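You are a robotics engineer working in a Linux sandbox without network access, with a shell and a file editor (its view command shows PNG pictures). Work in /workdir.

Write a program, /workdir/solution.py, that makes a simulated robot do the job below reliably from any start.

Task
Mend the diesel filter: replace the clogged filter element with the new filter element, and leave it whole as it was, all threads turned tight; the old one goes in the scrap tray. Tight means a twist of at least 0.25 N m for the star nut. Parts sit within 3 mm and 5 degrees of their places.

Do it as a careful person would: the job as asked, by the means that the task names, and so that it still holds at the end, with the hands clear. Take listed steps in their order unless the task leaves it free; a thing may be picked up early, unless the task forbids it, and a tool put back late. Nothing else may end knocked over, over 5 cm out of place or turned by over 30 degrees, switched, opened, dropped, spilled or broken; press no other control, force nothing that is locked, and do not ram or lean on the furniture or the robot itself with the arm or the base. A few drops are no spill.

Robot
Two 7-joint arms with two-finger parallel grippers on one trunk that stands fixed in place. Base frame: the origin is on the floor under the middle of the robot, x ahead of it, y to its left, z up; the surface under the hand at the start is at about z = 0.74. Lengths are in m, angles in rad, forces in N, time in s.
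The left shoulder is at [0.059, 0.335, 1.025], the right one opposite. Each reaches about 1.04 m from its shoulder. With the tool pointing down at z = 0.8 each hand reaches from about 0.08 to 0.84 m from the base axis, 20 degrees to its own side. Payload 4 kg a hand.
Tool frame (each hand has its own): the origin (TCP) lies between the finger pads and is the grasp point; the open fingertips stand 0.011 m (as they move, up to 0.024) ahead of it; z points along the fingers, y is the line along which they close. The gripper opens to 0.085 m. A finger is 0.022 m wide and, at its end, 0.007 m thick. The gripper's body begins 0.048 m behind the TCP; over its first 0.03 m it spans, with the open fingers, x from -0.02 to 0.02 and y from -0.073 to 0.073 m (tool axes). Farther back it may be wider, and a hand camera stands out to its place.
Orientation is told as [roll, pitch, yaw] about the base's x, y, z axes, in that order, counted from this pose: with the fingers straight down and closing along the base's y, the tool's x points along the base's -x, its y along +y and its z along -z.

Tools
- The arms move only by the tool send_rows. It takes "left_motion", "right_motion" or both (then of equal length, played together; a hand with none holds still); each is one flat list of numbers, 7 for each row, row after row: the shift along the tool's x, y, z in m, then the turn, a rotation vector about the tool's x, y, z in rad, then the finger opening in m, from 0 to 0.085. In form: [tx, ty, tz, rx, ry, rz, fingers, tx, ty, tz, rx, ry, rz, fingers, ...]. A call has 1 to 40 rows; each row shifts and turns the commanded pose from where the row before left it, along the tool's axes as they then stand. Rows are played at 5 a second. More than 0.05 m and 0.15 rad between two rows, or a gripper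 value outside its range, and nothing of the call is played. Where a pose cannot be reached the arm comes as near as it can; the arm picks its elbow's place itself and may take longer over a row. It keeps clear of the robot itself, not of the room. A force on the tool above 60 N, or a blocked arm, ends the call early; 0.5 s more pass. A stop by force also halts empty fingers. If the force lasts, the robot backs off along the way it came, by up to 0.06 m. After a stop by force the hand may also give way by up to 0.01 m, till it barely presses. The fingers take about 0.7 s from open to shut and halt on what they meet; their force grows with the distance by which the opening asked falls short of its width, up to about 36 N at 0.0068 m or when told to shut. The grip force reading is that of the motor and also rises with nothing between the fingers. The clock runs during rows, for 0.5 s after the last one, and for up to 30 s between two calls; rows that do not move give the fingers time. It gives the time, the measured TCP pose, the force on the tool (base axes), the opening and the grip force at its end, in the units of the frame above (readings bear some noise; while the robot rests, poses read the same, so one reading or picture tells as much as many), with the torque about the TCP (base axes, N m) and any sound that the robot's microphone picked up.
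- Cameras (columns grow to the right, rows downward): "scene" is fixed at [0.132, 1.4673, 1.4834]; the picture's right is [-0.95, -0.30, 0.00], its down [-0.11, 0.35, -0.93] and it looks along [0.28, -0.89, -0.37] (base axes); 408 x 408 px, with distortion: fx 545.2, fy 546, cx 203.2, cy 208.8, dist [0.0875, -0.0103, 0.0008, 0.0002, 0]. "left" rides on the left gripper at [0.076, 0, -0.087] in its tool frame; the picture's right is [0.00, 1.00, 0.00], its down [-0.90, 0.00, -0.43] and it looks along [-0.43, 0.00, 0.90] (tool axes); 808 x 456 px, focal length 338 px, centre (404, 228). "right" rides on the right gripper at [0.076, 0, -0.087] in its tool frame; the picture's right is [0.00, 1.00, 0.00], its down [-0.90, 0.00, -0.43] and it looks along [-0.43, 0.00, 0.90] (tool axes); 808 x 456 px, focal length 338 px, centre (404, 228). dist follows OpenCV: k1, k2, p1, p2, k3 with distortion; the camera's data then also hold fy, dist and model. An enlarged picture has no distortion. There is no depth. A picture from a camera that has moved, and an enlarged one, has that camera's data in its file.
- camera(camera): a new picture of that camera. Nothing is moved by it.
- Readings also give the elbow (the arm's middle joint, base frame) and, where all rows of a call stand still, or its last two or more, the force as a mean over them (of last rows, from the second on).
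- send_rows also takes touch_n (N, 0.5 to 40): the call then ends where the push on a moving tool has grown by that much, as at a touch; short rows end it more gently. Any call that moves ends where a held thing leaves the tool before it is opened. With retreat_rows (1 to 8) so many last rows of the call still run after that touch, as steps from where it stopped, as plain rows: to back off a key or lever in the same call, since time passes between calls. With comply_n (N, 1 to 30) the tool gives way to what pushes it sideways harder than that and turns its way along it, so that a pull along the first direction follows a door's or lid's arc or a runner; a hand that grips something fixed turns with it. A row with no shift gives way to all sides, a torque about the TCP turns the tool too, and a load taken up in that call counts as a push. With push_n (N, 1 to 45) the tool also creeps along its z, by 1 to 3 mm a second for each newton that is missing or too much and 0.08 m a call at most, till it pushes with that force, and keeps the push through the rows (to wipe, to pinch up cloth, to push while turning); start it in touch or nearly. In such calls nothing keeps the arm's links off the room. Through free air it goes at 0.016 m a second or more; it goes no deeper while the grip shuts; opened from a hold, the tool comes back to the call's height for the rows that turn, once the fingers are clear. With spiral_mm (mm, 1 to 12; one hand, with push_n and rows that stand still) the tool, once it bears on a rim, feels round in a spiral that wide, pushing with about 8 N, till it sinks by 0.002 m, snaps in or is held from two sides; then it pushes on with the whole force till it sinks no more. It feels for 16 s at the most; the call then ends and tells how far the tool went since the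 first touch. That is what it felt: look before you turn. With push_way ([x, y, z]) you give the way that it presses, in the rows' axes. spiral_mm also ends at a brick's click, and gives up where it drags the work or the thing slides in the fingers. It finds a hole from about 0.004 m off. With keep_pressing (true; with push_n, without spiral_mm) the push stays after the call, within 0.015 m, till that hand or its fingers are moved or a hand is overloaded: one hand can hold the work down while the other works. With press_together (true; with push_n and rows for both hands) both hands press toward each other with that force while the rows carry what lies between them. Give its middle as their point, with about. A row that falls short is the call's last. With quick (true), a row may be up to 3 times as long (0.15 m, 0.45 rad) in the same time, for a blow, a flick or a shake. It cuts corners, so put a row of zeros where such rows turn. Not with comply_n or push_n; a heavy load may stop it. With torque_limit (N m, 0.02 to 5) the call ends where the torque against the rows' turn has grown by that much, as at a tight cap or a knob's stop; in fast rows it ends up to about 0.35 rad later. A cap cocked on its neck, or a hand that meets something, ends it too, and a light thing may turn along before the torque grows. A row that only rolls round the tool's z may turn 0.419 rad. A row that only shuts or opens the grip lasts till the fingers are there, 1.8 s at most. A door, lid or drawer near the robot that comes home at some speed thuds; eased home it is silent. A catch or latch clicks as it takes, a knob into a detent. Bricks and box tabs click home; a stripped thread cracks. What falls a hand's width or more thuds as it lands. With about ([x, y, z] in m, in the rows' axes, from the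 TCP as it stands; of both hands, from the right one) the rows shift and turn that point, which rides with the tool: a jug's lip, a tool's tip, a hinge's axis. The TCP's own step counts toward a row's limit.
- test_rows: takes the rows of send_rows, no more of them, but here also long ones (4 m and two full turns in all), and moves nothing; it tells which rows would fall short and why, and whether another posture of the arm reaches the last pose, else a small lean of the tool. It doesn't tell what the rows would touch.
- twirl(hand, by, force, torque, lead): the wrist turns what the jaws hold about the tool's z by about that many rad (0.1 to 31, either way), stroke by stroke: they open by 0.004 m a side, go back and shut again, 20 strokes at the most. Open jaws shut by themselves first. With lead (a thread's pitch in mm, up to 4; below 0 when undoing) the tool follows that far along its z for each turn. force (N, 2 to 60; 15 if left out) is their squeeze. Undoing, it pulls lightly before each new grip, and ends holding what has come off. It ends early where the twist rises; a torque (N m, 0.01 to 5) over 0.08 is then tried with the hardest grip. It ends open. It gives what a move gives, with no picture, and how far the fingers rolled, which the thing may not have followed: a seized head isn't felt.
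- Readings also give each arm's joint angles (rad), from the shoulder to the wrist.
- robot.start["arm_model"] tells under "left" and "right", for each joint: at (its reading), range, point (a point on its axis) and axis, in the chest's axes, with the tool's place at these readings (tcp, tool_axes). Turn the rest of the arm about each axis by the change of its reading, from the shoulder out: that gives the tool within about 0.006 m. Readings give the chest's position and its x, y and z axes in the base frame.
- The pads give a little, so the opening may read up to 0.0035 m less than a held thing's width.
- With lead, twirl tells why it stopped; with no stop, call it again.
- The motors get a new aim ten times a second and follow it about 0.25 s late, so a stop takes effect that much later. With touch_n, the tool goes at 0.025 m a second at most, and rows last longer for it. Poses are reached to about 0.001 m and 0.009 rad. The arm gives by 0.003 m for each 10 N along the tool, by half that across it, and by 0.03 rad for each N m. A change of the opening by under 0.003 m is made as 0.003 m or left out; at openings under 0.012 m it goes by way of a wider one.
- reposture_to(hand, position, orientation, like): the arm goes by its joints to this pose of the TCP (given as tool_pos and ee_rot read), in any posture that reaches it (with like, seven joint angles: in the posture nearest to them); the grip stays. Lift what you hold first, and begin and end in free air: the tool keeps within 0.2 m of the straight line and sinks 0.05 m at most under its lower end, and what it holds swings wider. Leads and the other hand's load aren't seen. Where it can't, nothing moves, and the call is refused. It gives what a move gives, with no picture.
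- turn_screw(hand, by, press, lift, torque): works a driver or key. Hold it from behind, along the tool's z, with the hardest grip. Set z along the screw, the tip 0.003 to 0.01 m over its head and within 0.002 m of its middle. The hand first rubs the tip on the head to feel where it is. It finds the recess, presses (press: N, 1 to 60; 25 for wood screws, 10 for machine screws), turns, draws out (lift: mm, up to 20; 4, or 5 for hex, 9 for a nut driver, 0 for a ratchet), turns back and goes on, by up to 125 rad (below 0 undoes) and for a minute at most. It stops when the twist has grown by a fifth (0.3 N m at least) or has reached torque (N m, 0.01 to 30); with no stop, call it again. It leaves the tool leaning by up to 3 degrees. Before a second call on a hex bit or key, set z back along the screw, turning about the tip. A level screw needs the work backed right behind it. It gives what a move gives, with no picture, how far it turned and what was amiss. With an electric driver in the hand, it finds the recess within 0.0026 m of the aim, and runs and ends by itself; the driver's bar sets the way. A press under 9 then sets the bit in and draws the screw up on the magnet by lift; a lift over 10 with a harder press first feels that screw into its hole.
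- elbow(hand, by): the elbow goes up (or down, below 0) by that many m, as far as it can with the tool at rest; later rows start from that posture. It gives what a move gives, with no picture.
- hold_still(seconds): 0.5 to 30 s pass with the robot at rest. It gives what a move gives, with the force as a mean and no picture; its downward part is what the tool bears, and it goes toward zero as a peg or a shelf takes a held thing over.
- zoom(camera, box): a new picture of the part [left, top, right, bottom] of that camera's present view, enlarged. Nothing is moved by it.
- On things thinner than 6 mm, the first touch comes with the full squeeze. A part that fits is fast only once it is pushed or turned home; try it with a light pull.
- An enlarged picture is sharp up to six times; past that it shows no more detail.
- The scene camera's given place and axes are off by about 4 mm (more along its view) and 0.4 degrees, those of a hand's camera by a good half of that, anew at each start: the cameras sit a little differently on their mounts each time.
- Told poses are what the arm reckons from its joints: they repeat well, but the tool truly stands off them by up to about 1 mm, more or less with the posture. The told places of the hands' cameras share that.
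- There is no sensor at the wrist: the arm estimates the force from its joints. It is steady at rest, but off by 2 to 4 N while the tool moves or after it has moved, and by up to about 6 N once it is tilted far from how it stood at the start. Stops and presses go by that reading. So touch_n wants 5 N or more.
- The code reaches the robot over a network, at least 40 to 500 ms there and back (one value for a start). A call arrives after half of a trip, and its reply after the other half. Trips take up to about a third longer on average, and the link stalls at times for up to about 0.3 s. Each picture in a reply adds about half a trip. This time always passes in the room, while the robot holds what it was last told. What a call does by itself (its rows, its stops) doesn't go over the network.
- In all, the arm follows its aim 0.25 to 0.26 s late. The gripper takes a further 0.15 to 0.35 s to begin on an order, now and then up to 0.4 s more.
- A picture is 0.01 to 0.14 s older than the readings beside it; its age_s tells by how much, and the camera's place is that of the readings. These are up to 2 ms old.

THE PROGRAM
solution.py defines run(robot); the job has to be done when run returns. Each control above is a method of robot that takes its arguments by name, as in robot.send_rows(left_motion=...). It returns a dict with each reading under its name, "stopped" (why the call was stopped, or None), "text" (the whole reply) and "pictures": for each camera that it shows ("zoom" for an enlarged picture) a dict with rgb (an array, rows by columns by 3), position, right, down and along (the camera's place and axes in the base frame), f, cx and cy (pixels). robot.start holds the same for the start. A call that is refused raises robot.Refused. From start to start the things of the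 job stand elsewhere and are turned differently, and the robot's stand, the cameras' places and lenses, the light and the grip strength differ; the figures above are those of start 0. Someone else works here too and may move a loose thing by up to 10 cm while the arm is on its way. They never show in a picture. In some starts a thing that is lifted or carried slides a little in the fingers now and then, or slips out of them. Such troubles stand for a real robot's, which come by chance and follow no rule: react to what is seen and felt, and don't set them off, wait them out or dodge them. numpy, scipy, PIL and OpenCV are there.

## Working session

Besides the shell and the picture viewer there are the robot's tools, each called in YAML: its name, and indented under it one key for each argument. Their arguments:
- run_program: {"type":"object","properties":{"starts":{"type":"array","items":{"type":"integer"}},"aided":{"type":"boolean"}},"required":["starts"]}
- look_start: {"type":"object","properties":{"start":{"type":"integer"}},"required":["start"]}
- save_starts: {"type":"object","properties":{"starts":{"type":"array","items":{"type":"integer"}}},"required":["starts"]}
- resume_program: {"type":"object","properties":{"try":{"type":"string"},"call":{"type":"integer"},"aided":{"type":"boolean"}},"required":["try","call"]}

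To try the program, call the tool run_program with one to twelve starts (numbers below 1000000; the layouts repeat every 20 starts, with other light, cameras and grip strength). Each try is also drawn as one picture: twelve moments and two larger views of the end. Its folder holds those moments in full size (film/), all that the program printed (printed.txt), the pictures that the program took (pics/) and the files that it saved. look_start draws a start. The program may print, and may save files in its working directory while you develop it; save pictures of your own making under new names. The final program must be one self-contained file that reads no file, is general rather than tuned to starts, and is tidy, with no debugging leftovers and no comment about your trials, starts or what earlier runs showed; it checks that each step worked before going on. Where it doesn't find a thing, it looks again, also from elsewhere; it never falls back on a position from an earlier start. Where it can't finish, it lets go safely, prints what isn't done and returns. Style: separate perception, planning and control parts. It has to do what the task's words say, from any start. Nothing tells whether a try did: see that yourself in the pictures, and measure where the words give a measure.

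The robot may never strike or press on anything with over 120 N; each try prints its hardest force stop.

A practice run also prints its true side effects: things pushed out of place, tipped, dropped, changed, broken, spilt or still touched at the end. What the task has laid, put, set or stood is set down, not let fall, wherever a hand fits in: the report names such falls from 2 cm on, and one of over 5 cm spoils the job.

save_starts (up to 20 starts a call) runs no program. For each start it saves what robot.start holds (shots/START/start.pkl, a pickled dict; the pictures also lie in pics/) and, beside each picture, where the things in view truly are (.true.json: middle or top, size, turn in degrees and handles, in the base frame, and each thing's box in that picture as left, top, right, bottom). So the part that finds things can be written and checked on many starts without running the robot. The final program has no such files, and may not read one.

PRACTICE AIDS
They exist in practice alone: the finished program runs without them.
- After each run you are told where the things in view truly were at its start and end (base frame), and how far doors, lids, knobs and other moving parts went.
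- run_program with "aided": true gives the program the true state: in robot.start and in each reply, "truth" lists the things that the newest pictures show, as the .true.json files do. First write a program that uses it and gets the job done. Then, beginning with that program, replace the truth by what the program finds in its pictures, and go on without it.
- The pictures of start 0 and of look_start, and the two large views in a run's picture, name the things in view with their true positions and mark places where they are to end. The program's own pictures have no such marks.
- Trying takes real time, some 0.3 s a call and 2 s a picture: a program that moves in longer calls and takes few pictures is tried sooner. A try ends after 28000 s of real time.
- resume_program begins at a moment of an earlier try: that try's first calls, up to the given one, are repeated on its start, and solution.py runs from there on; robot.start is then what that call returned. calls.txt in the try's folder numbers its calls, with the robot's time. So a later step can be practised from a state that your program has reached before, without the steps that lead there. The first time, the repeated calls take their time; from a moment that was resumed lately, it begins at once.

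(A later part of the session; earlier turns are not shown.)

View /workdir/pics/m.jpg

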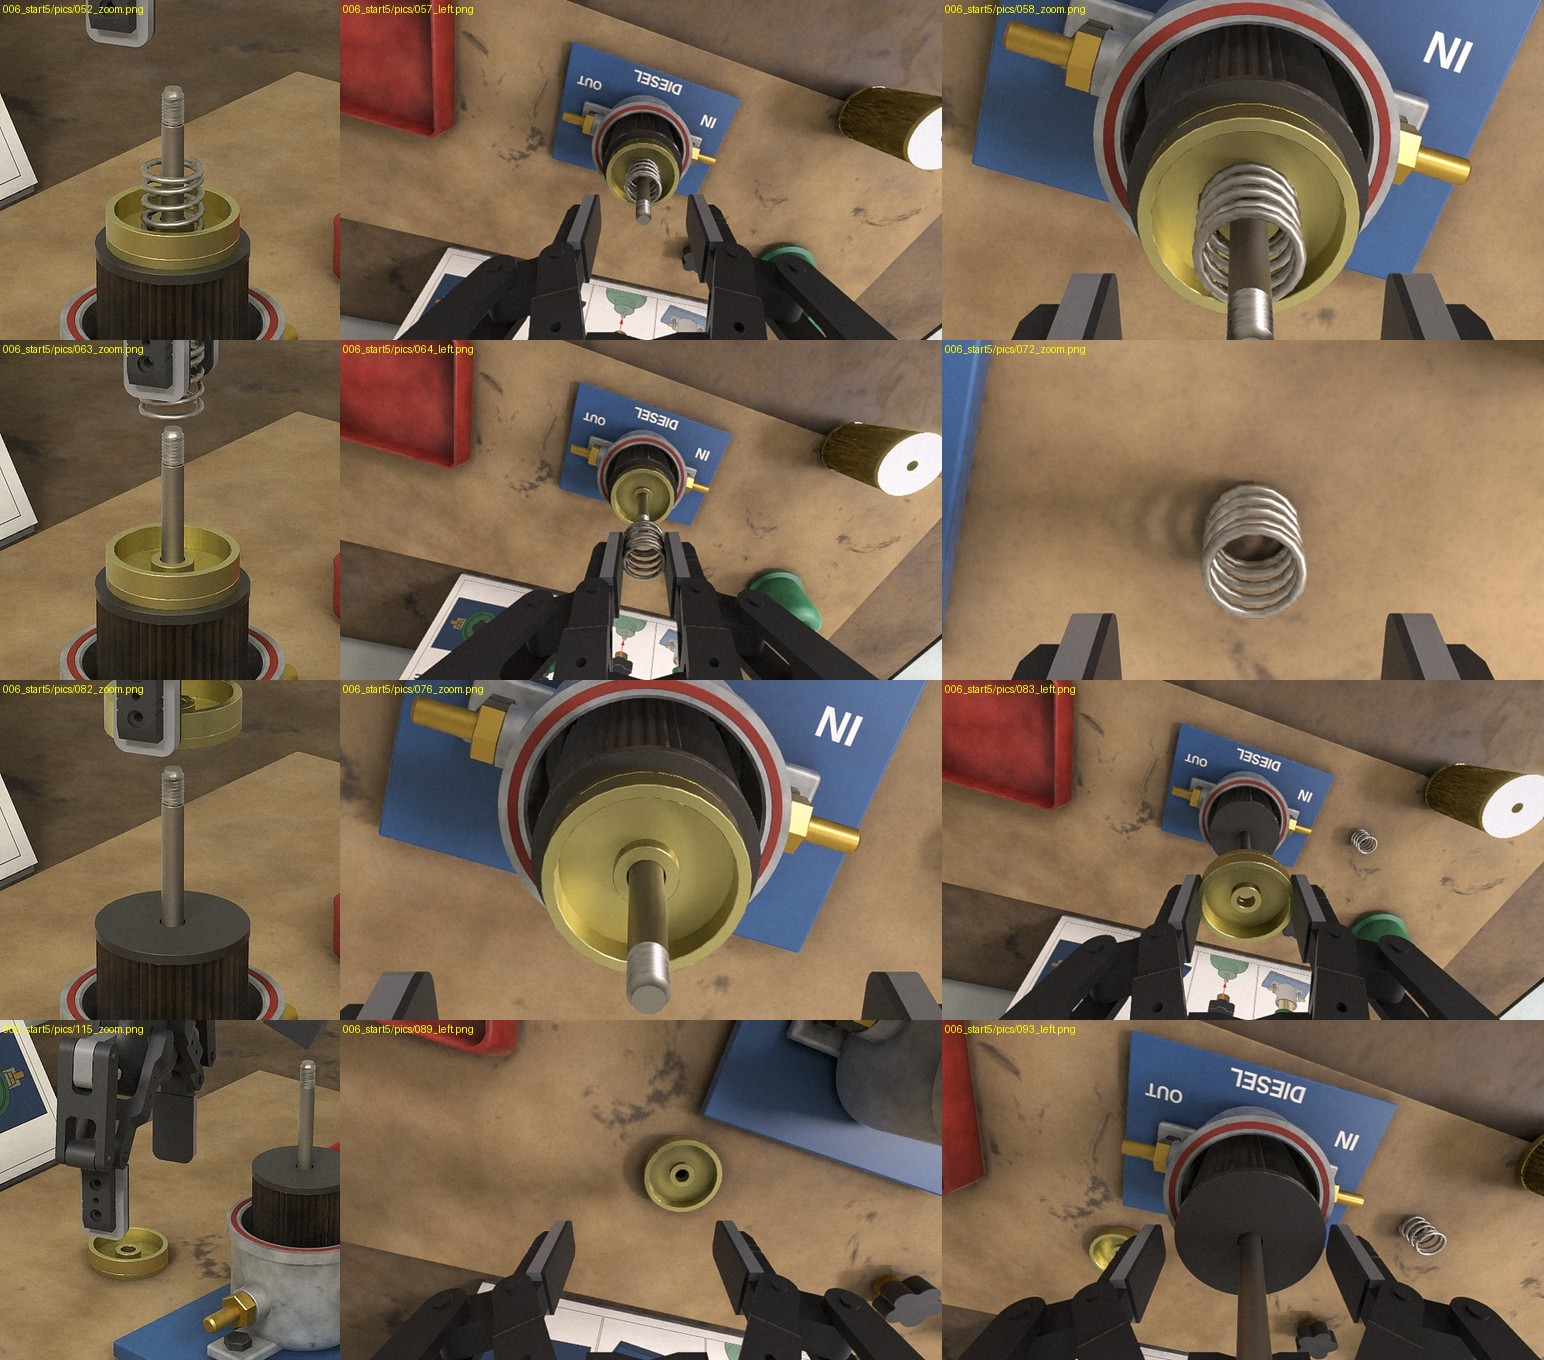

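```bash
cd /workdir
cat > dev/base.py <<'E'
import numpy as np, pickle, json, time
from scipy.spatial.transform import Rotation as Rot
R0=np.diag([-1.,1.,-1.]); UP=np.array([0,0,1.])
_T0=time.time(); _LOG=open('log.txt','w')
def log(*a): print(*a,file=_LOG,flush=True)
def rpy2R(r): return Rot.from_euler('xyz',r).as_matrix()@R0
def down(yaw=0.,pitch=0.,roll=0.): return rpy2R([roll,pitch,yaw])
class Arm:
    def __init__(s,robot,name):
        s.r=robot; s.n=name; s.last=robot.start; s.sync(); s.w=min(0.085,s.last[name+'_width'])
        if s.last[name+'_gripper_force']>5: s.w=0.
    @property
    def pos(s): return np.array(s.last[s.n+'_tool_pos'])
    @property
    def rot(s): return rpy2R(s.last[s.n+'_ee_rot'])
    @property
    def F(s): return np.array(s.last[s.n+'_ft_force'])
    @property
    def j7(s): return s.last[s.n+'_joint angles'][-1]
    @property
    def width(s): return s.last[s.n+'_width']
    def sync(s): s.p=s.pos; s.R=s.rot
    def show(s,tag):
        d=s.last;n=s.n
        f=lambda v:' '.join(str(x) for x in v)
        e=(s.pos-s.p)*1e3
        log(f"[{tag}] {d['time']}/{time.time()-_T0:.0f} p {f(d[n+'_tool_pos'])} e {e[0]:.1f} {e[1]:.1f} {e[2]:.1f} r {f(d[n+'_ee_rot'])} F {f(d[n+'_ft_force'])} Mz {d[n+'_moment'][2]} w {d[n+'_width']} j7 {s.j7}")
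        ex=[l.split('; the commanded')[0] for l in d['text'].split('\n') if not l.startswith(('time','left_','right_','chest','left joints','right joints'))]
        if ex: log('     ',ex)
    def rows(s,p,R,w,step=0.03,rstep=0.12):
        dp=p-s.p; rv=Rot.from_matrix(s.R.T@R).as_rotvec()
        n=max(1,int(np.ceil(np.linalg.norm(dp)/step)),int(np.ceil(np.linalg.norm(rv)/rstep)))
        out=[];Rc=s.R.copy()
        for i in range(n):
            out.append(list(Rc.T@dp/n)+list(rv/n)+[w]); Rc=Rc@Rot.from_rotvec(rv/n).as_matrix()
        return out
    def send(s,rows,tag='',**kw):
        for i in range(0,len(rows),40):
            part=rows[i:i+40]
            s.last=s.r.send_rows(**{s.n+'_motion':[float(x) for r in part for x in r]},**kw)
            a=np.array(kw.get('about',[0,0,0.]))
            for r in part:
                q=s.p+s.R@a+s.R@np.array(r[:3]); s.R=s.R@Rot.from_rotvec(r[3:6]).as_matrix(); s.p=q-s.R@a; s.w=r[6]
            if s.last['stopped'] or 'out of reach' in s.last['text'] or 'push_n' in kw or 'comply_n' in kw:
                s.sync(); break
        s.show(tag)
        if 'out of reach' in s.last['text']: raise RuntimeError('reach')
        return s.last
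    def go(s,p=None,R=None,w=None,step=0.04,rstep=0.14,tag='',still=0,**kw):
        p=s.p if p is None else np.array(p,float); R=s.R if R is None else R; w=s.w if w is None else w
        return s.send(s.rows(p,R,w,step,rstep)+[[0]*6+[w]]*still,tag,**kw)
    def grip(s,w,tag='grip'): return s.send([[0]*6+[w]],tag)
    def fine(s,p,R=None,n=2):
        p=np.array(p,float); R=s.R if R is None else R
        s.go(p,R,tag='fine0')
        for i in range(n):
            e=p-s.pos; er=Rot.from_matrix(R@s.rot.T).as_rotvec()
            if np.linalg.norm(e[:2])<0.0003 and np.linalg.norm(er)<0.004: break
            s.go(s.p+e,Rot.from_rotvec(er).as_matrix()@s.R,tag='fine')
    def rel(s,d,**kw): return s.go(s.p+np.array(d),**kw)
    def call(s,fn,tag='',**kw):
        s.last=getattr(s.r,fn)(**kw); s.sync(); s.show(tag or fn); return s.last
TR={}
def ptruth(d):
    for t in d.get('truth',[]):
        v=(t.get('centre',t.get('top')),t['yaw'],t.get('tilt'),t.get('foot_top_z'))
        if TR.get(t['name'])!=v and not any(k in t['name'] for k in ('board','leaflet','filter scrap')): log('    T',t['name'],*v)
        TR[t['name']]=v
    return d
def where(name): return np.array(TR[name][0])
E
cat > dev/e5.py <<'E'
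def run(robot):
    L=Arm(robot,'left'); Rr=Arm(robot,'right'); ptruth(robot.start)
    c=where('filter dome')*[1,1,0]
    def lk(): ptruth(robot.camera(camera='left'))
    Rr.go([0.3,-0.45,1.1],down(-0.9),tag='away')
    L.go(c+[0,0,0.97],down(0),w=0.06,tag='above')
    L.fine(c+[0,-0.0013,0.96])
    L.rel([0,0,-0.024],step=0.01,tag='at')
    L.grip(0.)
    A=[0,0.0013,0]
    a=2*np.pi/15
    for k in range(10):
        L.send([[0,0,0,0,0,-a,0]]*12,'undo',about=A)
        L.rel([0,0,0.001],tag='lead',still=2)
        if k in (0,4) or k>=6:
            z=L.pos[2]; p=L.p.copy()
            d=L.rel([0,0,0.006],step=0.001,touch_n=5,tag='pull'); lk()
            if not d['stopped']: break
            L.p[:2]=p[:2]
            L.go(p,tag='relax')
        L.send([[0,0,0,0,0,0,0.056]]+[[0,0,0,0,0,a,0.056]]*12+[[0]*7],'back',about=A)
    L.rel([0,0,0.02],tag='lift'); lk()
E
cat dev/base.py dev/e5.py > solution.py
```

```text
(no output)
```

run_program:
  starts: [5]
  aided: true

```text
start 5: the program ran to its end; ended at 124 s after 43 calls; force stops 0; side effects: filter knob is still touched; picture: runs/007_start5/film.png
truly, at the start (base frame, m): new filter element middle [0.449, 0.24, 0.792], turned -158.0 degrees; filter dome middle [0.535, 0.02, 0.863], turned -90.0 degrees; star nut middle [0.535, 0.02, 0.918], turned -90.0 degrees; filter scrap top [0.535, -0.245, 0.756], turned -90.0 degrees; diesel filter bowl middle [0.535, 0.02, 0.834], turned -90.0 degrees
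truly, at the end (base frame, m): new filter element middle [0.449, 0.24, 0.792], turned -158.0 degrees; filter dome middle [0.535, 0.02, 0.863], turned -90.0 degrees; star nut middle [0.535, 0.022, 0.952], turned 54.0 degrees; filter scrap top [0.535, -0.245, 0.756], turned -90.0 degrees; diesel filter bowl middle [0.535, 0.02, 0.834], turned -90.0 degrees; filter job board middle [0.605, 0.02, 0.746], turned -90.0 degrees; scrap tray middle [0.535, -0.245, 0.767], turned -90.0 degrees; diesel filter leaflet middle [0.879, 0.026, 0.873], turned -90.0 degrees
```

```bash
cd /workdir; R=$(ls -d runs/* | tail -1); cat $R/log.txt
```

```text
    T new filter element [0.449, 0.24, 0.792] -158.0 0 [0.752, 0.832]
    T filter dome [0.535, 0.02, 0.863] -90.0 0 [0.821, 0.906]
    T star nut [0.535, 0.02, 0.918] -90.0 0 [0.906, 0.931]
    T diesel filter bowl [0.535, 0.02, 0.834] -90.0 0 [0.752, 0.917]
[away] 2.6/6 p 0.2986 -0.4504 1.1001 e -1.4 -0.4 0.1 r 0.003 0.0 -0.899 F -1.5 0.0 0.1 Mz -0.01 w 0.0851 j7 2.635
[above] 5.7/12 p 0.5358 0.0213 0.9711 e 0.8 1.3 1.1 r 0.0 0.0 0.001 F -0.8 -1.5 0.0 Mz 0.05 w 0.0605 j7 2.417
[fine0] 6.6/14 p 0.536 0.0194 0.9608 e 1.0 0.7 0.8 r 0.0 0.0 0.0 F -0.1 0.2 1.4 Mz 0.14 w 0.0605 j7 2.41
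[fine] 8.3/18 p 0.534 0.0182 0.9596 e 0.0 0.2 0.4 r 0.0 0.0 0.0 F -0.1 0.0 1.0 Mz 0.26 w 0.0605 j7 2.407
[fine] 9.2/20 p 0.5354 0.0192 0.9599 e 0.4 0.7 0.3 r 0.0 0.0 0.001 F -2.5 0.3 0.1 Mz 0.16 w 0.0605 j7 2.41
[at] 10.5/23 p 0.5359 0.0187 0.9354 e 0.9 0.2 -0.2 r 0.0 0.0 0.0 F -1.5 0.6 1.5 Mz 0.25 w 0.0605 j7 2.402
[grip] 12.5/38 p 0.5358 0.0195 0.936 e 0.8 1.0 0.4 r 0.003 -0.002 0.002 F 0.1 2.7 2.9 Mz 0.34 w 0.0395 j7 2.398
[undo] 17.7/98 p 0.5346 0.0192 0.937 e 0.8 -0.2 1.4 r 0.003 -0.004 -1.255 F -0.9 -0.2 2.6 Mz 0.17 w 0.0395 j7 -1.834
[lead] 19.0/112 p 0.5346 0.0192 0.937 e 0.8 -0.2 0.4 r 0.003 -0.004 -1.256 F -0.4 0.1 0.3 Mz 0.17 w 0.0395 j7 -1.833
[pull] 20.6/126 p 0.5346 0.0192 0.937 e 0.0 0.0 0.0 r 0.004 -0.003 -1.259 F -1.1 -0.1 -1.3 Mz 0.18 w 0.0395 j7 -1.833
      ['stopped in row 5 (left hand): the force on the tool changed by as much as was asked']
    T star nut [0.534, 0.02, 0.919] -162.0 0 [0.907, 0.932]
    T scrap tray [0.535, -0.245, 0.767] -90.0 0 [0.752, 0.782]
[relax] 21.9/136 p 0.5346 0.0192 0.937 e 0.8 -0.2 0.4 r 0.004 -0.003 -1.259 F -1.1 -0.1 -0.1 Mz 0.16 w 0.0395 j7 -1.833
[back] 29.0/160 p 0.5359 0.0195 0.9362 e 0.9 1.0 -0.4 r 0.0 -0.002 0.004 F -1.7 3.5 0.6 Mz 0.24 w 0.0395 j7 2.028
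[undo] 34.0/215 p 0.5348 0.0194 0.9372 e 1.0 0.0 0.6 r 0.0 0.0 -1.257 F -0.6 -0.9 2.2 Mz 0.26 w 0.0395 j7 -1.897
[lead] 35.3/229 p 0.5348 0.0194 0.9372 e 1.0 0.0 -0.4 r 0.0 0.0 -1.258 F 0.4 -0.5 0.1 Mz 0.25 w 0.0395 j7 -1.895
[back] 42.4/254 p 0.5359 0.0194 0.9381 e 0.9 0.9 0.5 r 0.002 0.0 0.0 F -3.9 4.1 3.2 Mz 0.16 w 0.0395 j7 1.986
[undo] 47.4/293 p 0.5348 0.0192 0.9395 e 1.0 -0.2 1.9 r 0.002 0.0 -1.251 F -1.8 1.2 3.7 Mz 0.09 w 0.0395 j7 -1.93
[lead] 48.7/302 p 0.5348 0.0192 0.9395 e 1.0 -0.2 0.9 r 0.002 0.0 -1.251 F -1.3 0.8 2.5 Mz 0.17 w 0.0395 j7 -1.929
[back] 55.8/324 p 0.5359 0.0196 0.9388 e 0.9 1.1 0.2 r 0.003 -0.002 0.002 F 0.4 0.9 0.5 Mz 0.1 w 0.0395 j7 2.021
[undo] 60.6/364 p 0.5347 0.0193 0.9396 e 0.9 -0.1 1.0 r 0.001 0.0 -1.257 F -0.9 2.2 2.5 Mz 0.29 w 0.0395 j7 -1.873
[lead] 62.0/372 p 0.5347 0.0193 0.9396 e 0.9 -0.1 0.0 r 0.001 -0.002 -1.258 F -0.1 1.7 0.3 Mz 0.3 w 0.0395 j7 -1.871
[back] 69.0/389 p 0.5359 0.0193 0.94 e 0.9 0.8 0.4 r 0.003 0.0 -0.002 F -2.1 2.6 2.3 Mz 0.13 w 0.0395 j7 2.002
[undo] 73.8/420 p 0.5348 0.0196 0.9412 e 1.0 0.2 1.6 r 0.003 0.0 -1.252 F -1.7 0.7 2.3 Mz 0.15 w 0.0395 j7 -1.89
[lead] 75.0/428 p 0.5348 0.0196 0.9412 e 1.0 0.2 0.6 r 0.003 0.0 -1.253 F -1.2 0.7 1.3 Mz 0.21 w 0.0395 j7 -1.888
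[pull] 76.8/438 p 0.5348 0.0196 0.9412 e 0.0 0.0 0.0 r 0.003 0.0 -1.255 F -0.3 0.0 -2.3 Mz 0.2 w 0.0395 j7 -1.887
      ['stopped in row 5 (left hand): the force on the tool changed by as much as was asked']
    T star nut [0.535, 0.019, 0.923] -90.0 0 [0.911, 0.936]
[relax] 78.0/446 p 0.5348 0.0196 0.9412 e 1.0 0.2 0.6 r 0.003 0.0 -1.255 F -0.1 0.2 -1.3 Mz 0.19 w 0.0395 j7 -1.887
[back] 85.0/463 p 0.5364 0.0194 0.9406 e 1.4 0.9 -0.0 r 0.002 -0.001 0.0 F 0.8 1.1 1.2 Mz 0.14 w 0.0395 j7 2.014
[undo] 89.9/497 p 0.5351 0.0188 0.942 e 1.3 -0.6 1.4 r 0.0 -0.004 -1.259 F 1.2 -0.7 1.4 Mz 0.19 w 0.0395 j7 -1.911
[lead] 91.2/505 p 0.5351 0.0189 0.942 e 1.3 -0.5 0.4 r 0.0 -0.004 -1.257 F 1.6 -1.0 -0.3 Mz 0.12 w 0.0395 j7 -1.913
[back] 98.4/523 p 0.5354 0.0195 0.942 e 0.4 1.0 0.4 r 0.0 0.002 -0.002 F -1.9 1.7 0.7 Mz 0.31 w 0.0395 j7 2.016
[undo] 103.2/558 p 0.5347 0.0196 0.9431 e 0.9 0.2 1.5 r -0.002 0.002 -1.255 F 0.3 0.5 2.1 Mz 0.17 w 0.0395 j7 -1.916
[lead] 104.5/567 p 0.5347 0.0196 0.9431 e 0.9 0.2 0.5 r 0.0 0.002 -1.255 F 0.1 0.4 2.7 Mz 0.19 w 0.0395 j7 -1.916
[pull] 106.2/579 p 0.5347 0.0196 0.9431 e 0.0 0.0 0.0 r -0.002 0.002 -1.255 F 0.5 0.3 -1.4 Mz 0.24 w 0.0395 j7 -1.916
      ['stopped in row 5 (left hand): the force on the tool changed by as much as was asked']
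    T star nut [0.535, 0.021, 0.925] 126.0 0 [0.913, 0.938]
[relax] 107.5/586 p 0.5347 0.0196 0.9431 e 0.9 0.2 0.5 r -0.002 0.002 -1.257 F 0.5 0.3 0.0 Mz 0.25 w 0.0395 j7 -1.916
[back] 114.6/606 p 0.5362 0.0194 0.9428 e 1.2 0.9 0.2 r 0.002 -0.002 0.003 F 1.3 3.3 0.1 Mz 0.13 w 0.0395 j7 2.009
[undo] 119.3/641 p 0.5347 0.0194 0.9434 e 0.9 0.0 0.8 r 0.002 0.0 -1.251 F -0.9 1.8 2.2 Mz 0.15 w 0.0395 j7 -1.881
[lead] 120.7/650 p 0.5347 0.0194 0.9434 e 0.9 0.0 -0.2 r 0.002 0.0 -1.255 F -1.1 1.9 0.7 Mz 0.15 w 0.0395 j7 -1.878
[pull] 122.8/660 p 0.5349 0.0195 0.9501 e 1.1 0.1 0.5 r 0.003 0.0 -1.255 F 0.1 0.5 -0.8 Mz 0.27 w 0.0395 j7 -1.885
    T star nut [0.536, 0.021, 0.932] 54.0 0 [0.92, 0.945]
[lift] 124.0/664 p 0.5346 0.0198 0.9703 e 0.8 0.4 0.7 r 0.002 0.0 -1.255 F -1.0 -0.5 -2.2 Mz 0.33 w 0.0395 j7 -1.904
    T star nut [0.535, 0.022, 0.952] 54.0 0 [0.94, 0.965]
```

```bash
cd /workdir; df -h . | tail -1; ls runs/007_start5/pics
mkdir -p data; cp -r runs/006_start5/pics data/006; cp -r runs/007_start5/pics data/007
cat >> dev/base.py <<'E'
import cv2
_N=[0]
def shot(A,tag,box=None,cam=None):
    cam=cam or A.n
    d=A.r.zoom(camera=cam,box=box) if box else A.r.camera(camera=cam)
    ptruth(d); p=dict(list(d['pictures'].values())[0])
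    p['png']=cv2.imencode('.png',p.pop('rgb'))[1].tobytes()
    p.update(tag=tag,truth=d.get('truth'),tcp=A.pos,R=A.rot,width=A.width,cam=cam)
    _N[0]+=1; pickle.dump(p,open(f'shot{_N[0]:03d}_{tag}.pkl','wb'))
    return d
E
cat > dev/e6.py <<'E'
def run(robot):
    log('clock',time.time())
    L=Arm(robot,'left'); Rr=Arm(robot,'right'); ptruth(robot.start)
    c=where('filter dome')*[1,1,0]
    Rr.go([0.3,-0.45,1.1],down(-0.9),tag='away')
    for k in range(3):
        L.go(c+[0,0,0.985],down(k*2*np.pi/3),tag='view',still=1)
        shot(L,'calib',[202,114,606,342])
    e=where('new filter element')
    L.go([e[0],e[1],0.985],down(1.0),tag='over'); shot(L,'over')
    for rep in range(2):
        e=where('new filter element')
        L.go([e[0],e[1],0.89],w=0.085,tag='above'); shot(L,'above',[202,114,606,342])
        if np.linalg.norm(where('new filter element')-e)>0.003:
            shot(L,'moved'); e=where('new filter element'); L.go([e[0],e[1],0.89],tag='above')
        L.go([e[0],e[1],0.828],step=0.02,tag='at')
        L.grip(0)
        d=L.go([e[0],e[1],0.95],step=0.02,tag='lift')
        if not d['stopped']: d=L.go(c+[0,0,1.03],down(0.3),tag='carry')
        shot(L,'held',[135,125,673,428])
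        if d['stopped']: shot(L,'lost'); shot(L,'lost',cam='scene'); break
        q=c+([-0.2,0.2,0] if rep==0 else [0.05,0.25,0]); z=0.816 if rep==0 else 0.828
        d=L.go(q+[0,0,1.03],tag='carry')
        if not d['stopped']: d=L.go(q+[0,0,z+0.02],tag='down')
        if d['stopped']: shot(L,'lost'); shot(L,'lost',cam='scene'); break
        shot(L,'held',[135,125,673,428])
        L.go(q+[0,0,z-0.01],step=0.004,touch_n=6,tag='touch')
        L.grip(0.085); L.rel([0,0,0.07],tag='up'); shot(L,'placed')
    log('clock',time.time())
E
cat dev/base.py dev/e6.py > solution.py
```

```text
/dev/vda        252G  1.5G   80G   2% /
000_left.json
000_left.png
000_right.json
000_right.png
000_scene.json
000_scene.png
014_left.json
014_left.png
037_left.json
037_left.png
050_left.json
050_left.png
058_left.json
058_left.png
060_left.json
060_left.png
```

run_program:
  starts: [0,1,3,4,7,9,13,14]
  aided: true

```text
start 0: the program crashed; ended at 18 s after 8 calls; force stops 0; side effects: none; picture: runs/008_start0/film.png
truly, at the start (base frame, m): new filter element middle [0.512, 0.211, 0.792], turned 2.0 degrees; filter dome middle [0.585, 0.07, 0.863], turned -90.0 degrees; star nut middle [0.585, 0.069, 0.918], turned -90.0 degrees; filter scrap top [0.585, -0.195, 0.756], turned -90.0 degrees; diesel filter bowl middle [0.585, 0.07, 0.834], turned -90.0 degrees; filter job board middle [0.655, 0.07, 0.746], turned -90.0 degrees
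truly, at the end (base frame, m): new filter element middle [0.512, 0.211, 0.792], turned 2.0 degrees; filter dome middle [0.585, 0.07, 0.863], turned -90.0 degrees; star nut middle [0.585, 0.069, 0.918], turned -90.0 degrees; filter scrap top [0.585, -0.195, 0.756], turned -90.0 degrees; diesel filter bowl middle [0.585, 0.07, 0.834], turned -90.0 degrees; filter job board middle [0.655, 0.07, 0.746], turned -90.0 degrees
Traceback (most recent call last):
  File "solution.py", line 90, in run
    L.go([e[0],e[1],0.985],down(1.0),tag='over'); shot(L,'over')
    ~~~~^^^^^^^^^^^^^^^^^^^^^^^^^^^^^^^^^^^^^^^^
  File "solution.py", line 51, in go
    return s.send(s.rows(p,R,w,step,rstep)+[[0]*6+[w]]*still,tag,**kw)
           ~~~~~~^^^^^^^^^^^^^^^^^^^^^^^^^^^^^^^^^^^^^^^^^^^^^^^^^^^^^
  File "solution.py", line 47, in send
    if 'out of reach' in s.last['text']: raise RuntimeError('reach')
                                         ^^^^^^^^^^^^^^^^^^^^^^^^^^^
RuntimeError: reach

start 1: the program crashed; ended at 27 s after 15 calls; force stops 0; side effects: filter new is still touched; picture: runs/008_start1/film.png
truly, at the start (base frame, m): new filter element middle [0.476, 0.278, 0.792], turned -151.0 degrees; filter dome middle [0.535, 0.02, 0.863], turned -90.0 degrees; star nut middle [0.535, 0.02, 0.918], turned -90.0 degrees; filter scrap top [0.535, -0.245, 0.756], turned -90.0 degrees
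truly, at the end (base frame, m): new filter element middle [0.487, 0.222, 0.93], turned -162.0 degrees; filter dome middle [0.535, 0.02, 0.863], turned -90.0 degrees; star nut middle [0.535, 0.02, 0.918], turned -90.0 degrees; filter scrap top [0.535, -0.245, 0.756], turned -90.0 degrees; diesel filter bowl middle [0.535, 0.02, 0.834], turned -90.0 degrees; filter job board middle [0.605, 0.02, 0.746], turned -90.0 degrees
Traceback (most recent call last):
  File "solution.py", line 99, in run
    if not d['stopped']: d=L.go(c+[0,0,1.03],down(0.3),tag='carry')
                           ~~~~^^^^^^^^^^^^^^^^^^^^^^^^^^^^^^^^^^^^
  File "solution.py", line 51, in go
    return s.send(s.rows(p,R,w,step,rstep)+[[0]*6+[w]]*still,tag,**kw)
           ~~~~~~^^^^^^^^^^^^^^^^^^^^^^^^^^^^^^^^^^^^^^^^^^^^^^^^^^^^^
  File "solution.py", line 47, in send
    if 'out of reach' in s.last['text']: raise RuntimeError('reach')
                                         ^^^^^^^^^^^^^^^^^^^^^^^^^^^
RuntimeError: reach

start 3: the program crashed; ended at 19 s after 8 calls; force stops 0; side effects: none; picture: runs/008_start3/film.png
truly, at the start (base frame, m): new filter element middle [0.45, 0.252, 0.792], turned -79.0 degrees; filter dome middle [0.535, 0.02, 0.863], turned -90.0 degrees; star nut middle [0.535, 0.019, 0.918], turned -90.0 degrees; filter scrap top [0.535, -0.245, 0.756], turned -90.0 degrees; scrap tray middle [0.535, -0.245, 0.767], turned -90.0 degrees; diesel filter bowl middle [0.535, 0.02, 0.834], turned -90.0 degrees; filter job board middle [0.605, 0.02, 0.746], turned -90.0 degrees
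truly, at the end (base frame, m): new filter element middle [0.45, 0.252, 0.792], turned -79.0 degrees; filter dome middle [0.535, 0.02, 0.863], turned -90.0 degrees; star nut middle [0.535, 0.019, 0.918], turned -90.0 degrees; filter scrap top [0.535, -0.245, 0.756], turned -90.0 degrees; diesel filter bowl middle [0.535, 0.02, 0.834], turned -90.0 degrees; filter job board middle [0.605, 0.02, 0.746], turned -90.0 degrees
Traceback (most recent call last):
  File "solution.py", line 90, in run
    L.go([e[0],e[1],0.985],down(1.0),tag='over'); shot(L,'over')
    ~~~~^^^^^^^^^^^^^^^^^^^^^^^^^^^^^^^^^^^^^^^^
  File "solution.py", line 51, in go
    return s.send(s.rows(p,R,w,step,rstep)+[[0]*6+[w]]*still,tag,**kw)
           ~~~~~~^^^^^^^^^^^^^^^^^^^^^^^^^^^^^^^^^^^^^^^^^^^^^^^^^^^^^
  File "solution.py", line 47, in send
    if 'out of reach' in s.last['text']: raise RuntimeError('reach')
                                         ^^^^^^^^^^^^^^^^^^^^^^^^^^^
RuntimeError: reach

start 4: the program crashed; ended at 19 s after 8 calls; force stops 0; side effects: none; picture: runs/008_start4/film.png
truly, at the start (base frame, m): new filter element middle [0.58, 0.223, 0.792], turned 7.0 degrees; filter dome middle [0.635, 0.02, 0.863], turned -90.0 degrees; star nut middle [0.635, 0.02, 0.918], turned -90.0 degrees; filter scrap top [0.635, -0.245, 0.756], turned -90.0 degrees
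truly, at the end (base frame, m): new filter element middle [0.58, 0.223, 0.792], turned 7.0 degrees; filter dome middle [0.635, 0.02, 0.863], turned -90.0 degrees; star nut middle [0.635, 0.02, 0.918], turned -90.0 degrees; filter scrap top [0.635, -0.245, 0.756], turned -90.0 degrees; diesel filter bowl middle [0.635, 0.02, 0.834], turned -90.0 degrees; filter job board middle [0.705, 0.02, 0.746], turned -90.0 degrees
Traceback (most recent call last):
  File "solution.py", line 90, in run
    L.go([e[0],e[1],0.985],down(1.0),tag='over'); shot(L,'over')
    ~~~~^^^^^^^^^^^^^^^^^^^^^^^^^^^^^^^^^^^^^^^^
  File "solution.py", line 51, in go
    return s.send(s.rows(p,R,w,step,rstep)+[[0]*6+[w]]*still,tag,**kw)
           ~~~~~~^^^^^^^^^^^^^^^^^^^^^^^^^^^^^^^^^^^^^^^^^^^^^^^^^^^^^
  File "solution.py", line 47, in send
    if 'out of reach' in s.last['text']: raise RuntimeError('reach')
                                         ^^^^^^^^^^^^^^^^^^^^^^^^^^^
RuntimeError: reach

start 7: the program crashed; ended at 19 s after 8 calls; force stops 0; side effects: none; picture: runs/008_start7/film.png
truly, at the start (base frame, m): new filter element middle [0.609, 0.276, 0.792], turned -80.0 degrees; filter dome middle [0.635, 0.12, 0.863], turned -90.0 degrees; star nut middle [0.635, 0.119, 0.918], turned -90.0 degrees; filter scrap top [0.635, -0.145, 0.756], turned -90.0 degrees
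truly, at the end (base frame, m): new filter element middle [0.609, 0.276, 0.792], turned -80.0 degrees; filter dome middle [0.635, 0.12, 0.863], turned -90.0 degrees; star nut middle [0.635, 0.119, 0.918], turned -90.0 degrees; filter scrap top [0.635, -0.145, 0.756], turned -90.0 degrees; diesel filter bowl middle [0.635, 0.12, 0.834], turned -90.0 degrees; filter job board middle [0.705, 0.12, 0.746], turned -90.0 degrees; diesel filter leaflet middle [0.985, 0.12, 0.873], turned -90.0 degrees
Traceback (most recent call last):
  File "solution.py", line 90, in run
    L.go([e[0],e[1],0.985],down(1.0),tag='over'); shot(L,'over')
    ~~~~^^^^^^^^^^^^^^^^^^^^^^^^^^^^^^^^^^^^^^^^
  File "solution.py", line 51, in go
    return s.send(s.rows(p,R,w,step,rstep)+[[0]*6+[w]]*still,tag,**kw)
           ~~~~~~^^^^^^^^^^^^^^^^^^^^^^^^^^^^^^^^^^^^^^^^^^^^^^^^^^^^^
  File "solution.py", line 47, in send
    if 'out of reach' in s.last['text']: raise RuntimeError('reach')
                                         ^^^^^^^^^^^^^^^^^^^^^^^^^^^
RuntimeError: reach

start 9: the program crashed; ended at 8 s after 4 calls; force stops 0; side effects: none; picture: runs/008_start9/film.png
truly, at the start (base frame, m): new filter element middle [0.544, 0.329, 0.792], turned -35.0 degrees; filter dome middle [0.585, 0.07, 0.863], turned -90.0 degrees; star nut middle [0.585, 0.069, 0.918], turned -90.0 degrees; filter scrap top [0.585, -0.195, 0.756], turned -90.0 degrees; diesel filter bowl middle [0.585, 0.07, 0.834], turned -90.0 degrees
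truly, at the end (base frame, m): new filter element middle [0.544, 0.329, 0.792], turned -35.0 degrees; filter dome middle [0.585, 0.07, 0.863], turned -90.0 degrees; star nut middle [0.585, 0.069, 0.918], turned -90.0 degrees; filter scrap top [0.585, -0.195, 0.756], turned -90.0 degrees; diesel filter bowl middle [0.585, 0.07, 0.834], turned -90.0 degrees; filter job board middle [0.655, 0.07, 0.746], turned -90.0 degrees; scrap tray middle [0.585, -0.195, 0.767], turned -90.0 degrees; diesel filter leaflet middle [0.931, 0.059, 0.873], turned -90.0 degrees
Traceback (most recent call last):
  File "solution.py", line 87, in run
    L.go(c+[0,0,0.985],down(k*2*np.pi/3),tag='view',still=1)
    ~~~~^^^^^^^^^^^^^^^^^^^^^^^^^^^^^^^^^^^^^^^^^^^^^^^^^^^^
  File "solution.py", line 51, in go
    return s.send(s.rows(p,R,w,step,rstep)+[[0]*6+[w]]*still,tag,**kw)
           ~~~~~~^^^^^^^^^^^^^^^^^^^^^^^^^^^^^^^^^^^^^^^^^^^^^^^^^^^^^
  File "solution.py", line 47, in send
    if 'out of reach' in s.last['text']: raise RuntimeError('reach')
                                         ^^^^^^^^^^^^^^^^^^^^^^^^^^^
RuntimeError: reach

start 13: the program crashed; ended at 18 s after 8 calls; force stops 0; side effects: none; picture: runs/008_start13/film.png
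truly, at the start (base frame, m): new filter element middle [0.501, 0.063, 0.792], turned -48.0 degrees; filter dome middle [0.535, -0.08, 0.863], turned -90.0 degrees; star nut middle [0.535, -0.08, 0.918], turned -90.0 degrees; filter scrap top [0.535, -0.345, 0.756], turned -90.0 degrees; diesel filter bowl middle [0.535, -0.08, 0.834], turned -90.0 degrees; filter job board middle [0.605, -0.08, 0.746], turned -90.0 degrees; scrap tray middle [0.535, -0.345, 0.767], turned -90.0 degrees
truly, at the end (base frame, m): new filter element middle [0.501, 0.063, 0.792], turned -48.0 degrees; filter dome middle [0.535, -0.08, 0.863], turned -90.0 degrees; star nut middle [0.535, -0.08, 0.918], turned -90.0 degrees; filter scrap top [0.535, -0.345, 0.756], turned -90.0 degrees; diesel filter bowl middle [0.535, -0.08, 0.834], turned -90.0 degrees; filter job board middle [0.605, -0.08, 0.746], turned -90.0 degrees; diesel filter leaflet middle [0.88, -0.1, 0.873], turned -90.0 degrees; scrap tray middle [0.535, -0.345, 0.767], turned -90.0 degrees
Traceback (most recent call last):
  File "solution.py", line 90, in run
    L.go([e[0],e[1],0.985],down(1.0),tag='over'); shot(L,'over')
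    ~~~~^^^^^^^^^^^^^^^^^^^^^^^^^^^^^^^^^^^^^^^^
  File "solution.py", line 51, in go
    return s.send(s.rows(p,R,w,step,rstep)+[[0]*6+[w]]*still,tag,**kw)
           ~~~~~~^^^^^^^^^^^^^^^^^^^^^^^^^^^^^^^^^^^^^^^^^^^^^^^^^^^^^
  File "solution.py", line 47, in send
    if 'out of reach' in s.last['text']: raise RuntimeError('reach')
                                         ^^^^^^^^^^^^^^^^^^^^^^^^^^^
RuntimeError: reach

start 14: the program crashed; ended at 17 s after 8 calls; force stops 0; side effects: none; picture: runs/008_start14/film.png
truly, at the start (base frame, m): new filter element middle [0.588, 0.256, 0.792], turned 107.0 degrees; filter dome middle [0.585, -0.03, 0.863], turned -90.0 degrees; star nut middle [0.585, -0.03, 0.918], turned -90.0 degrees; filter scrap top [0.585, -0.295, 0.756], turned -90.0 degrees; diesel filter bowl middle [0.585, -0.03, 0.834], turned -90.0 degrees; scrap tray middle [0.585, -0.295, 0.767], turned -90.0 degrees
truly, at the end (base frame, m): new filter element middle [0.588, 0.256, 0.792], turned 107.0 degrees; filter dome middle [0.585, -0.03, 0.863], turned -90.0 degrees; star nut middle [0.585, -0.03, 0.918], turned -90.0 degrees; filter scrap top [0.585, -0.295, 0.756], turned -90.0 degrees; diesel filter bowl middle [0.585, -0.03, 0.834], turned -90.0 degrees; filter job board middle [0.655, -0.03, 0.746], turned -90.0 degrees
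Traceback (most recent call last):
  File "solution.py", line 90, in run
    L.go([e[0],e[1],0.985],down(1.0),tag='over'); shot(L,'over')
    ~~~~^^^^^^^^^^^^^^^^^^^^^^^^^^^^^^^^^^^^^^^^
  File "solution.py", line 51, in go
    return s.send(s.rows(p,R,w,step,rstep)+[[0]*6+[w]]*still,tag,**kw)
           ~~~~~~^^^^^^^^^^^^^^^^^^^^^^^^^^^^^^^^^^^^^^^^^^^^^^^^^^^^^
  File "solution.py", line 47, in send
    if 'out of reach' in s.last['text']: raise RuntimeError('reach')
                                         ^^^^^^^^^^^^^^^^^^^^^^^^^^^
RuntimeError: reach
```

```bash
cd /workdir; for R in $(ls -d runs/* | tail -8); do echo == $R; grep 'clock\|T new\|left the\|T filter dome' $R/log.txt | cut -c1-100; tail -2 $R/log.txt | head -1 | cut -c1-30; done
```

```text
== runs/008_start0
clock 1798487973.0474622
    T new filter element [0.512, 0.211, 0.792] 2.0 0 [0.752, 0.832]
    T filter dome [0.585, 0.07, 0.863] -90.0 0 [0.821, 0.906]
[over] 18.3/28 p 0.5202 0.1942
== runs/008_start1
clock 1798487974.3354187
    T new filter element [0.476, 0.278, 0.792] -151.0 0 [0.752, 0.832]
    T filter dome [0.535, 0.02, 0.863] -90.0 0 [0.821, 0.906]
[carry] 26.8/50 p 0.4848 0.219
== runs/008_start13
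clock 1798487944.243382
    T new filter element [0.501, 0.063, 0.792] -48.0 0 [0.752, 0.832]
    T filter dome [0.535, -0.08, 0.863] -90.0 0 [0.821, 0.906]
[over] 17.7/28 p 0.5098 0.0232
== runs/008_start14
clock 1798487974.498667
    T new filter element [0.588, 0.256, 0.792] 107.0 0 [0.752, 0.832]
    T filter dome [0.585, -0.03, 0.863] -90.0 0 [0.821, 0.906]
[over] 17.4/26 p 0.5857 0.2139
== runs/008_start3
clock 1798487944.255517
    T new filter element [0.45, 0.252, 0.792] -79.0 0 [0.752, 0.832]
    T filter dome [0.535, 0.02, 0.863] -90.0 0 [0.821, 0.906]
[over] 18.5/28 p 0.4516 0.2479
== runs/008_start4
clock 1798487944.2516475
    T new filter element [0.58, 0.223, 0.792] 7.0 0 [0.752, 0.832]
    T filter dome [0.635, 0.02, 0.863] -90.0 0 [0.821, 0.906]
[over] 18.8/29 p 0.589 0.188 0
== runs/008_start7
clock 1798487944.2441661
    T new filter element [0.609, 0.276, 0.792] -80.0 0 [0.752, 0.832]
    T filter dome [0.635, 0.12, 0.863] -90.0 0 [0.821, 0.906]
[over] 19.4/31 p 0.6129 0.2539
== runs/008_start9
clock 1798487973.0055437
    T new filter element [0.544, 0.329, 0.792] -35.0 0 [0.752, 0.832]
    T filter dome [0.585, 0.07, 0.863] -90.0 0 [0.821, 0.906]
[view] 7.5/11 p 0.5837 0.0709 
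```

```bash
cd /workdir; tail -9 runs/008_start1/log.txt; tail -3 runs/008_start9/log.txt; tail -4 runs/008_start0/log.txt
```

```text
[view] 8.9/12 p 0.534 0.0192 0.9847 e -1.0 -0.8 -0.3 r 0.0 0.0 2.096 F -0.7 -0.5 -1.8 Mz 0.16 w 0.0852 j7 0.648
[view] 13.0/18 p 0.5342 0.0188 0.9848 e -0.8 -1.2 -0.2 r 0.002 -0.001 -2.093 F -0.9 -0.6 -2.6 Mz 0.03 w 0.0852 j7 -1.246
[over] 18.5/27 p 0.4761 0.2746 0.985 e 0.1 -3.4 -0.0 r -0.002 0.0 0.953 F -0.5 1.5 -3.4 Mz 0.11 w 0.0852 j7 -3.058
[above] 19.9/30 p 0.4761 0.2743 0.8891 e 0.1 -3.7 -0.9 r 0.0 -0.002 0.953 F -1.4 -0.7 -1.4 Mz 0.15 w 0.0852 j7 -3.053
[at] 21.6/33 p 0.4754 0.2746 0.8273 e -0.6 -3.4 -0.7 r 0.0 -0.002 0.953 F -1.5 1.9 -1.1 Mz 0.17 w 0.0852 j7 -3.033
[grip] 23.7/42 p 0.4755 0.2744 0.8276 e -0.5 -3.6 -0.4 r -0.002 -0.002 0.953 F -1.5 1.6 -1.0 Mz 0.15 w 0.056 j7 -3.033
[lift] 25.7/47 p 0.4754 0.2742 0.9496 e -0.6 -3.8 -0.4 r -0.002 -0.002 0.953 F -0.5 0.5 -3.0 Mz -0.13 w 0.056 j7 -3.056
[carry] 26.8/50 p 0.4848 0.2191 0.9661 e 0.0 0.0 0.0 r 0.0 -0.002 0.802 F -0.6 1.1 -1.5 Mz 0.21 w 0.0556 j7 -3.065
      ['left hand out of reach, approached as far as the arm can: row 2 (row 2: joint 6, 7 at its end (1 is at the shoulder); short by 0.021 m and 0.052 rad)']
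    T scrap tray [0.585, -0.195, 0.767] -90.0 0 [0.752, 0.782]
[view] 7.5/11 p 0.5837 0.0709 0.9841 e 0.0 0.0 0.0 r 0.0 -0.004 0.122 F 2.2 -0.7 0.4 Mz -0.13 w 0.0852 j7 -3.058
      ['left hand out of reach, approached as far as the arm can: row 2 (row 2: joint 6, 7 at its end (1 is at the shoulder); short by 0.001 m and 0.122 rad)']
[view] 9.0/13 p 0.5844 0.0698 0.9848 e -0.6 -0.2 -0.2 r 0.002 -0.002 2.096 F -1.2 0.9 -0.4 Mz 0.03 w 0.0851 j7 0.614
[view] 13.1/19 p 0.5848 0.0704 0.9841 e -0.2 0.4 -0.9 r -0.002 0.003 -2.089 F -1.4 -0.4 -1.4 Mz 0.13 w 0.0851 j7 -1.295
[over] 18.3/28 p 0.5202 0.1942 0.9846 e 0.0 0.0 0.0 r 0.004 -0.004 0.628 F -0.3 -2.2 -0.3 Mz 0.19 w 0.0851 j7 -3.061
      ['left hand out of reach, approached as far as the arm can: row 21 (row 21: joint 6, 7 at its end (1 is at the shoulder); short by 0.004 m and 0.105 rad)']
```

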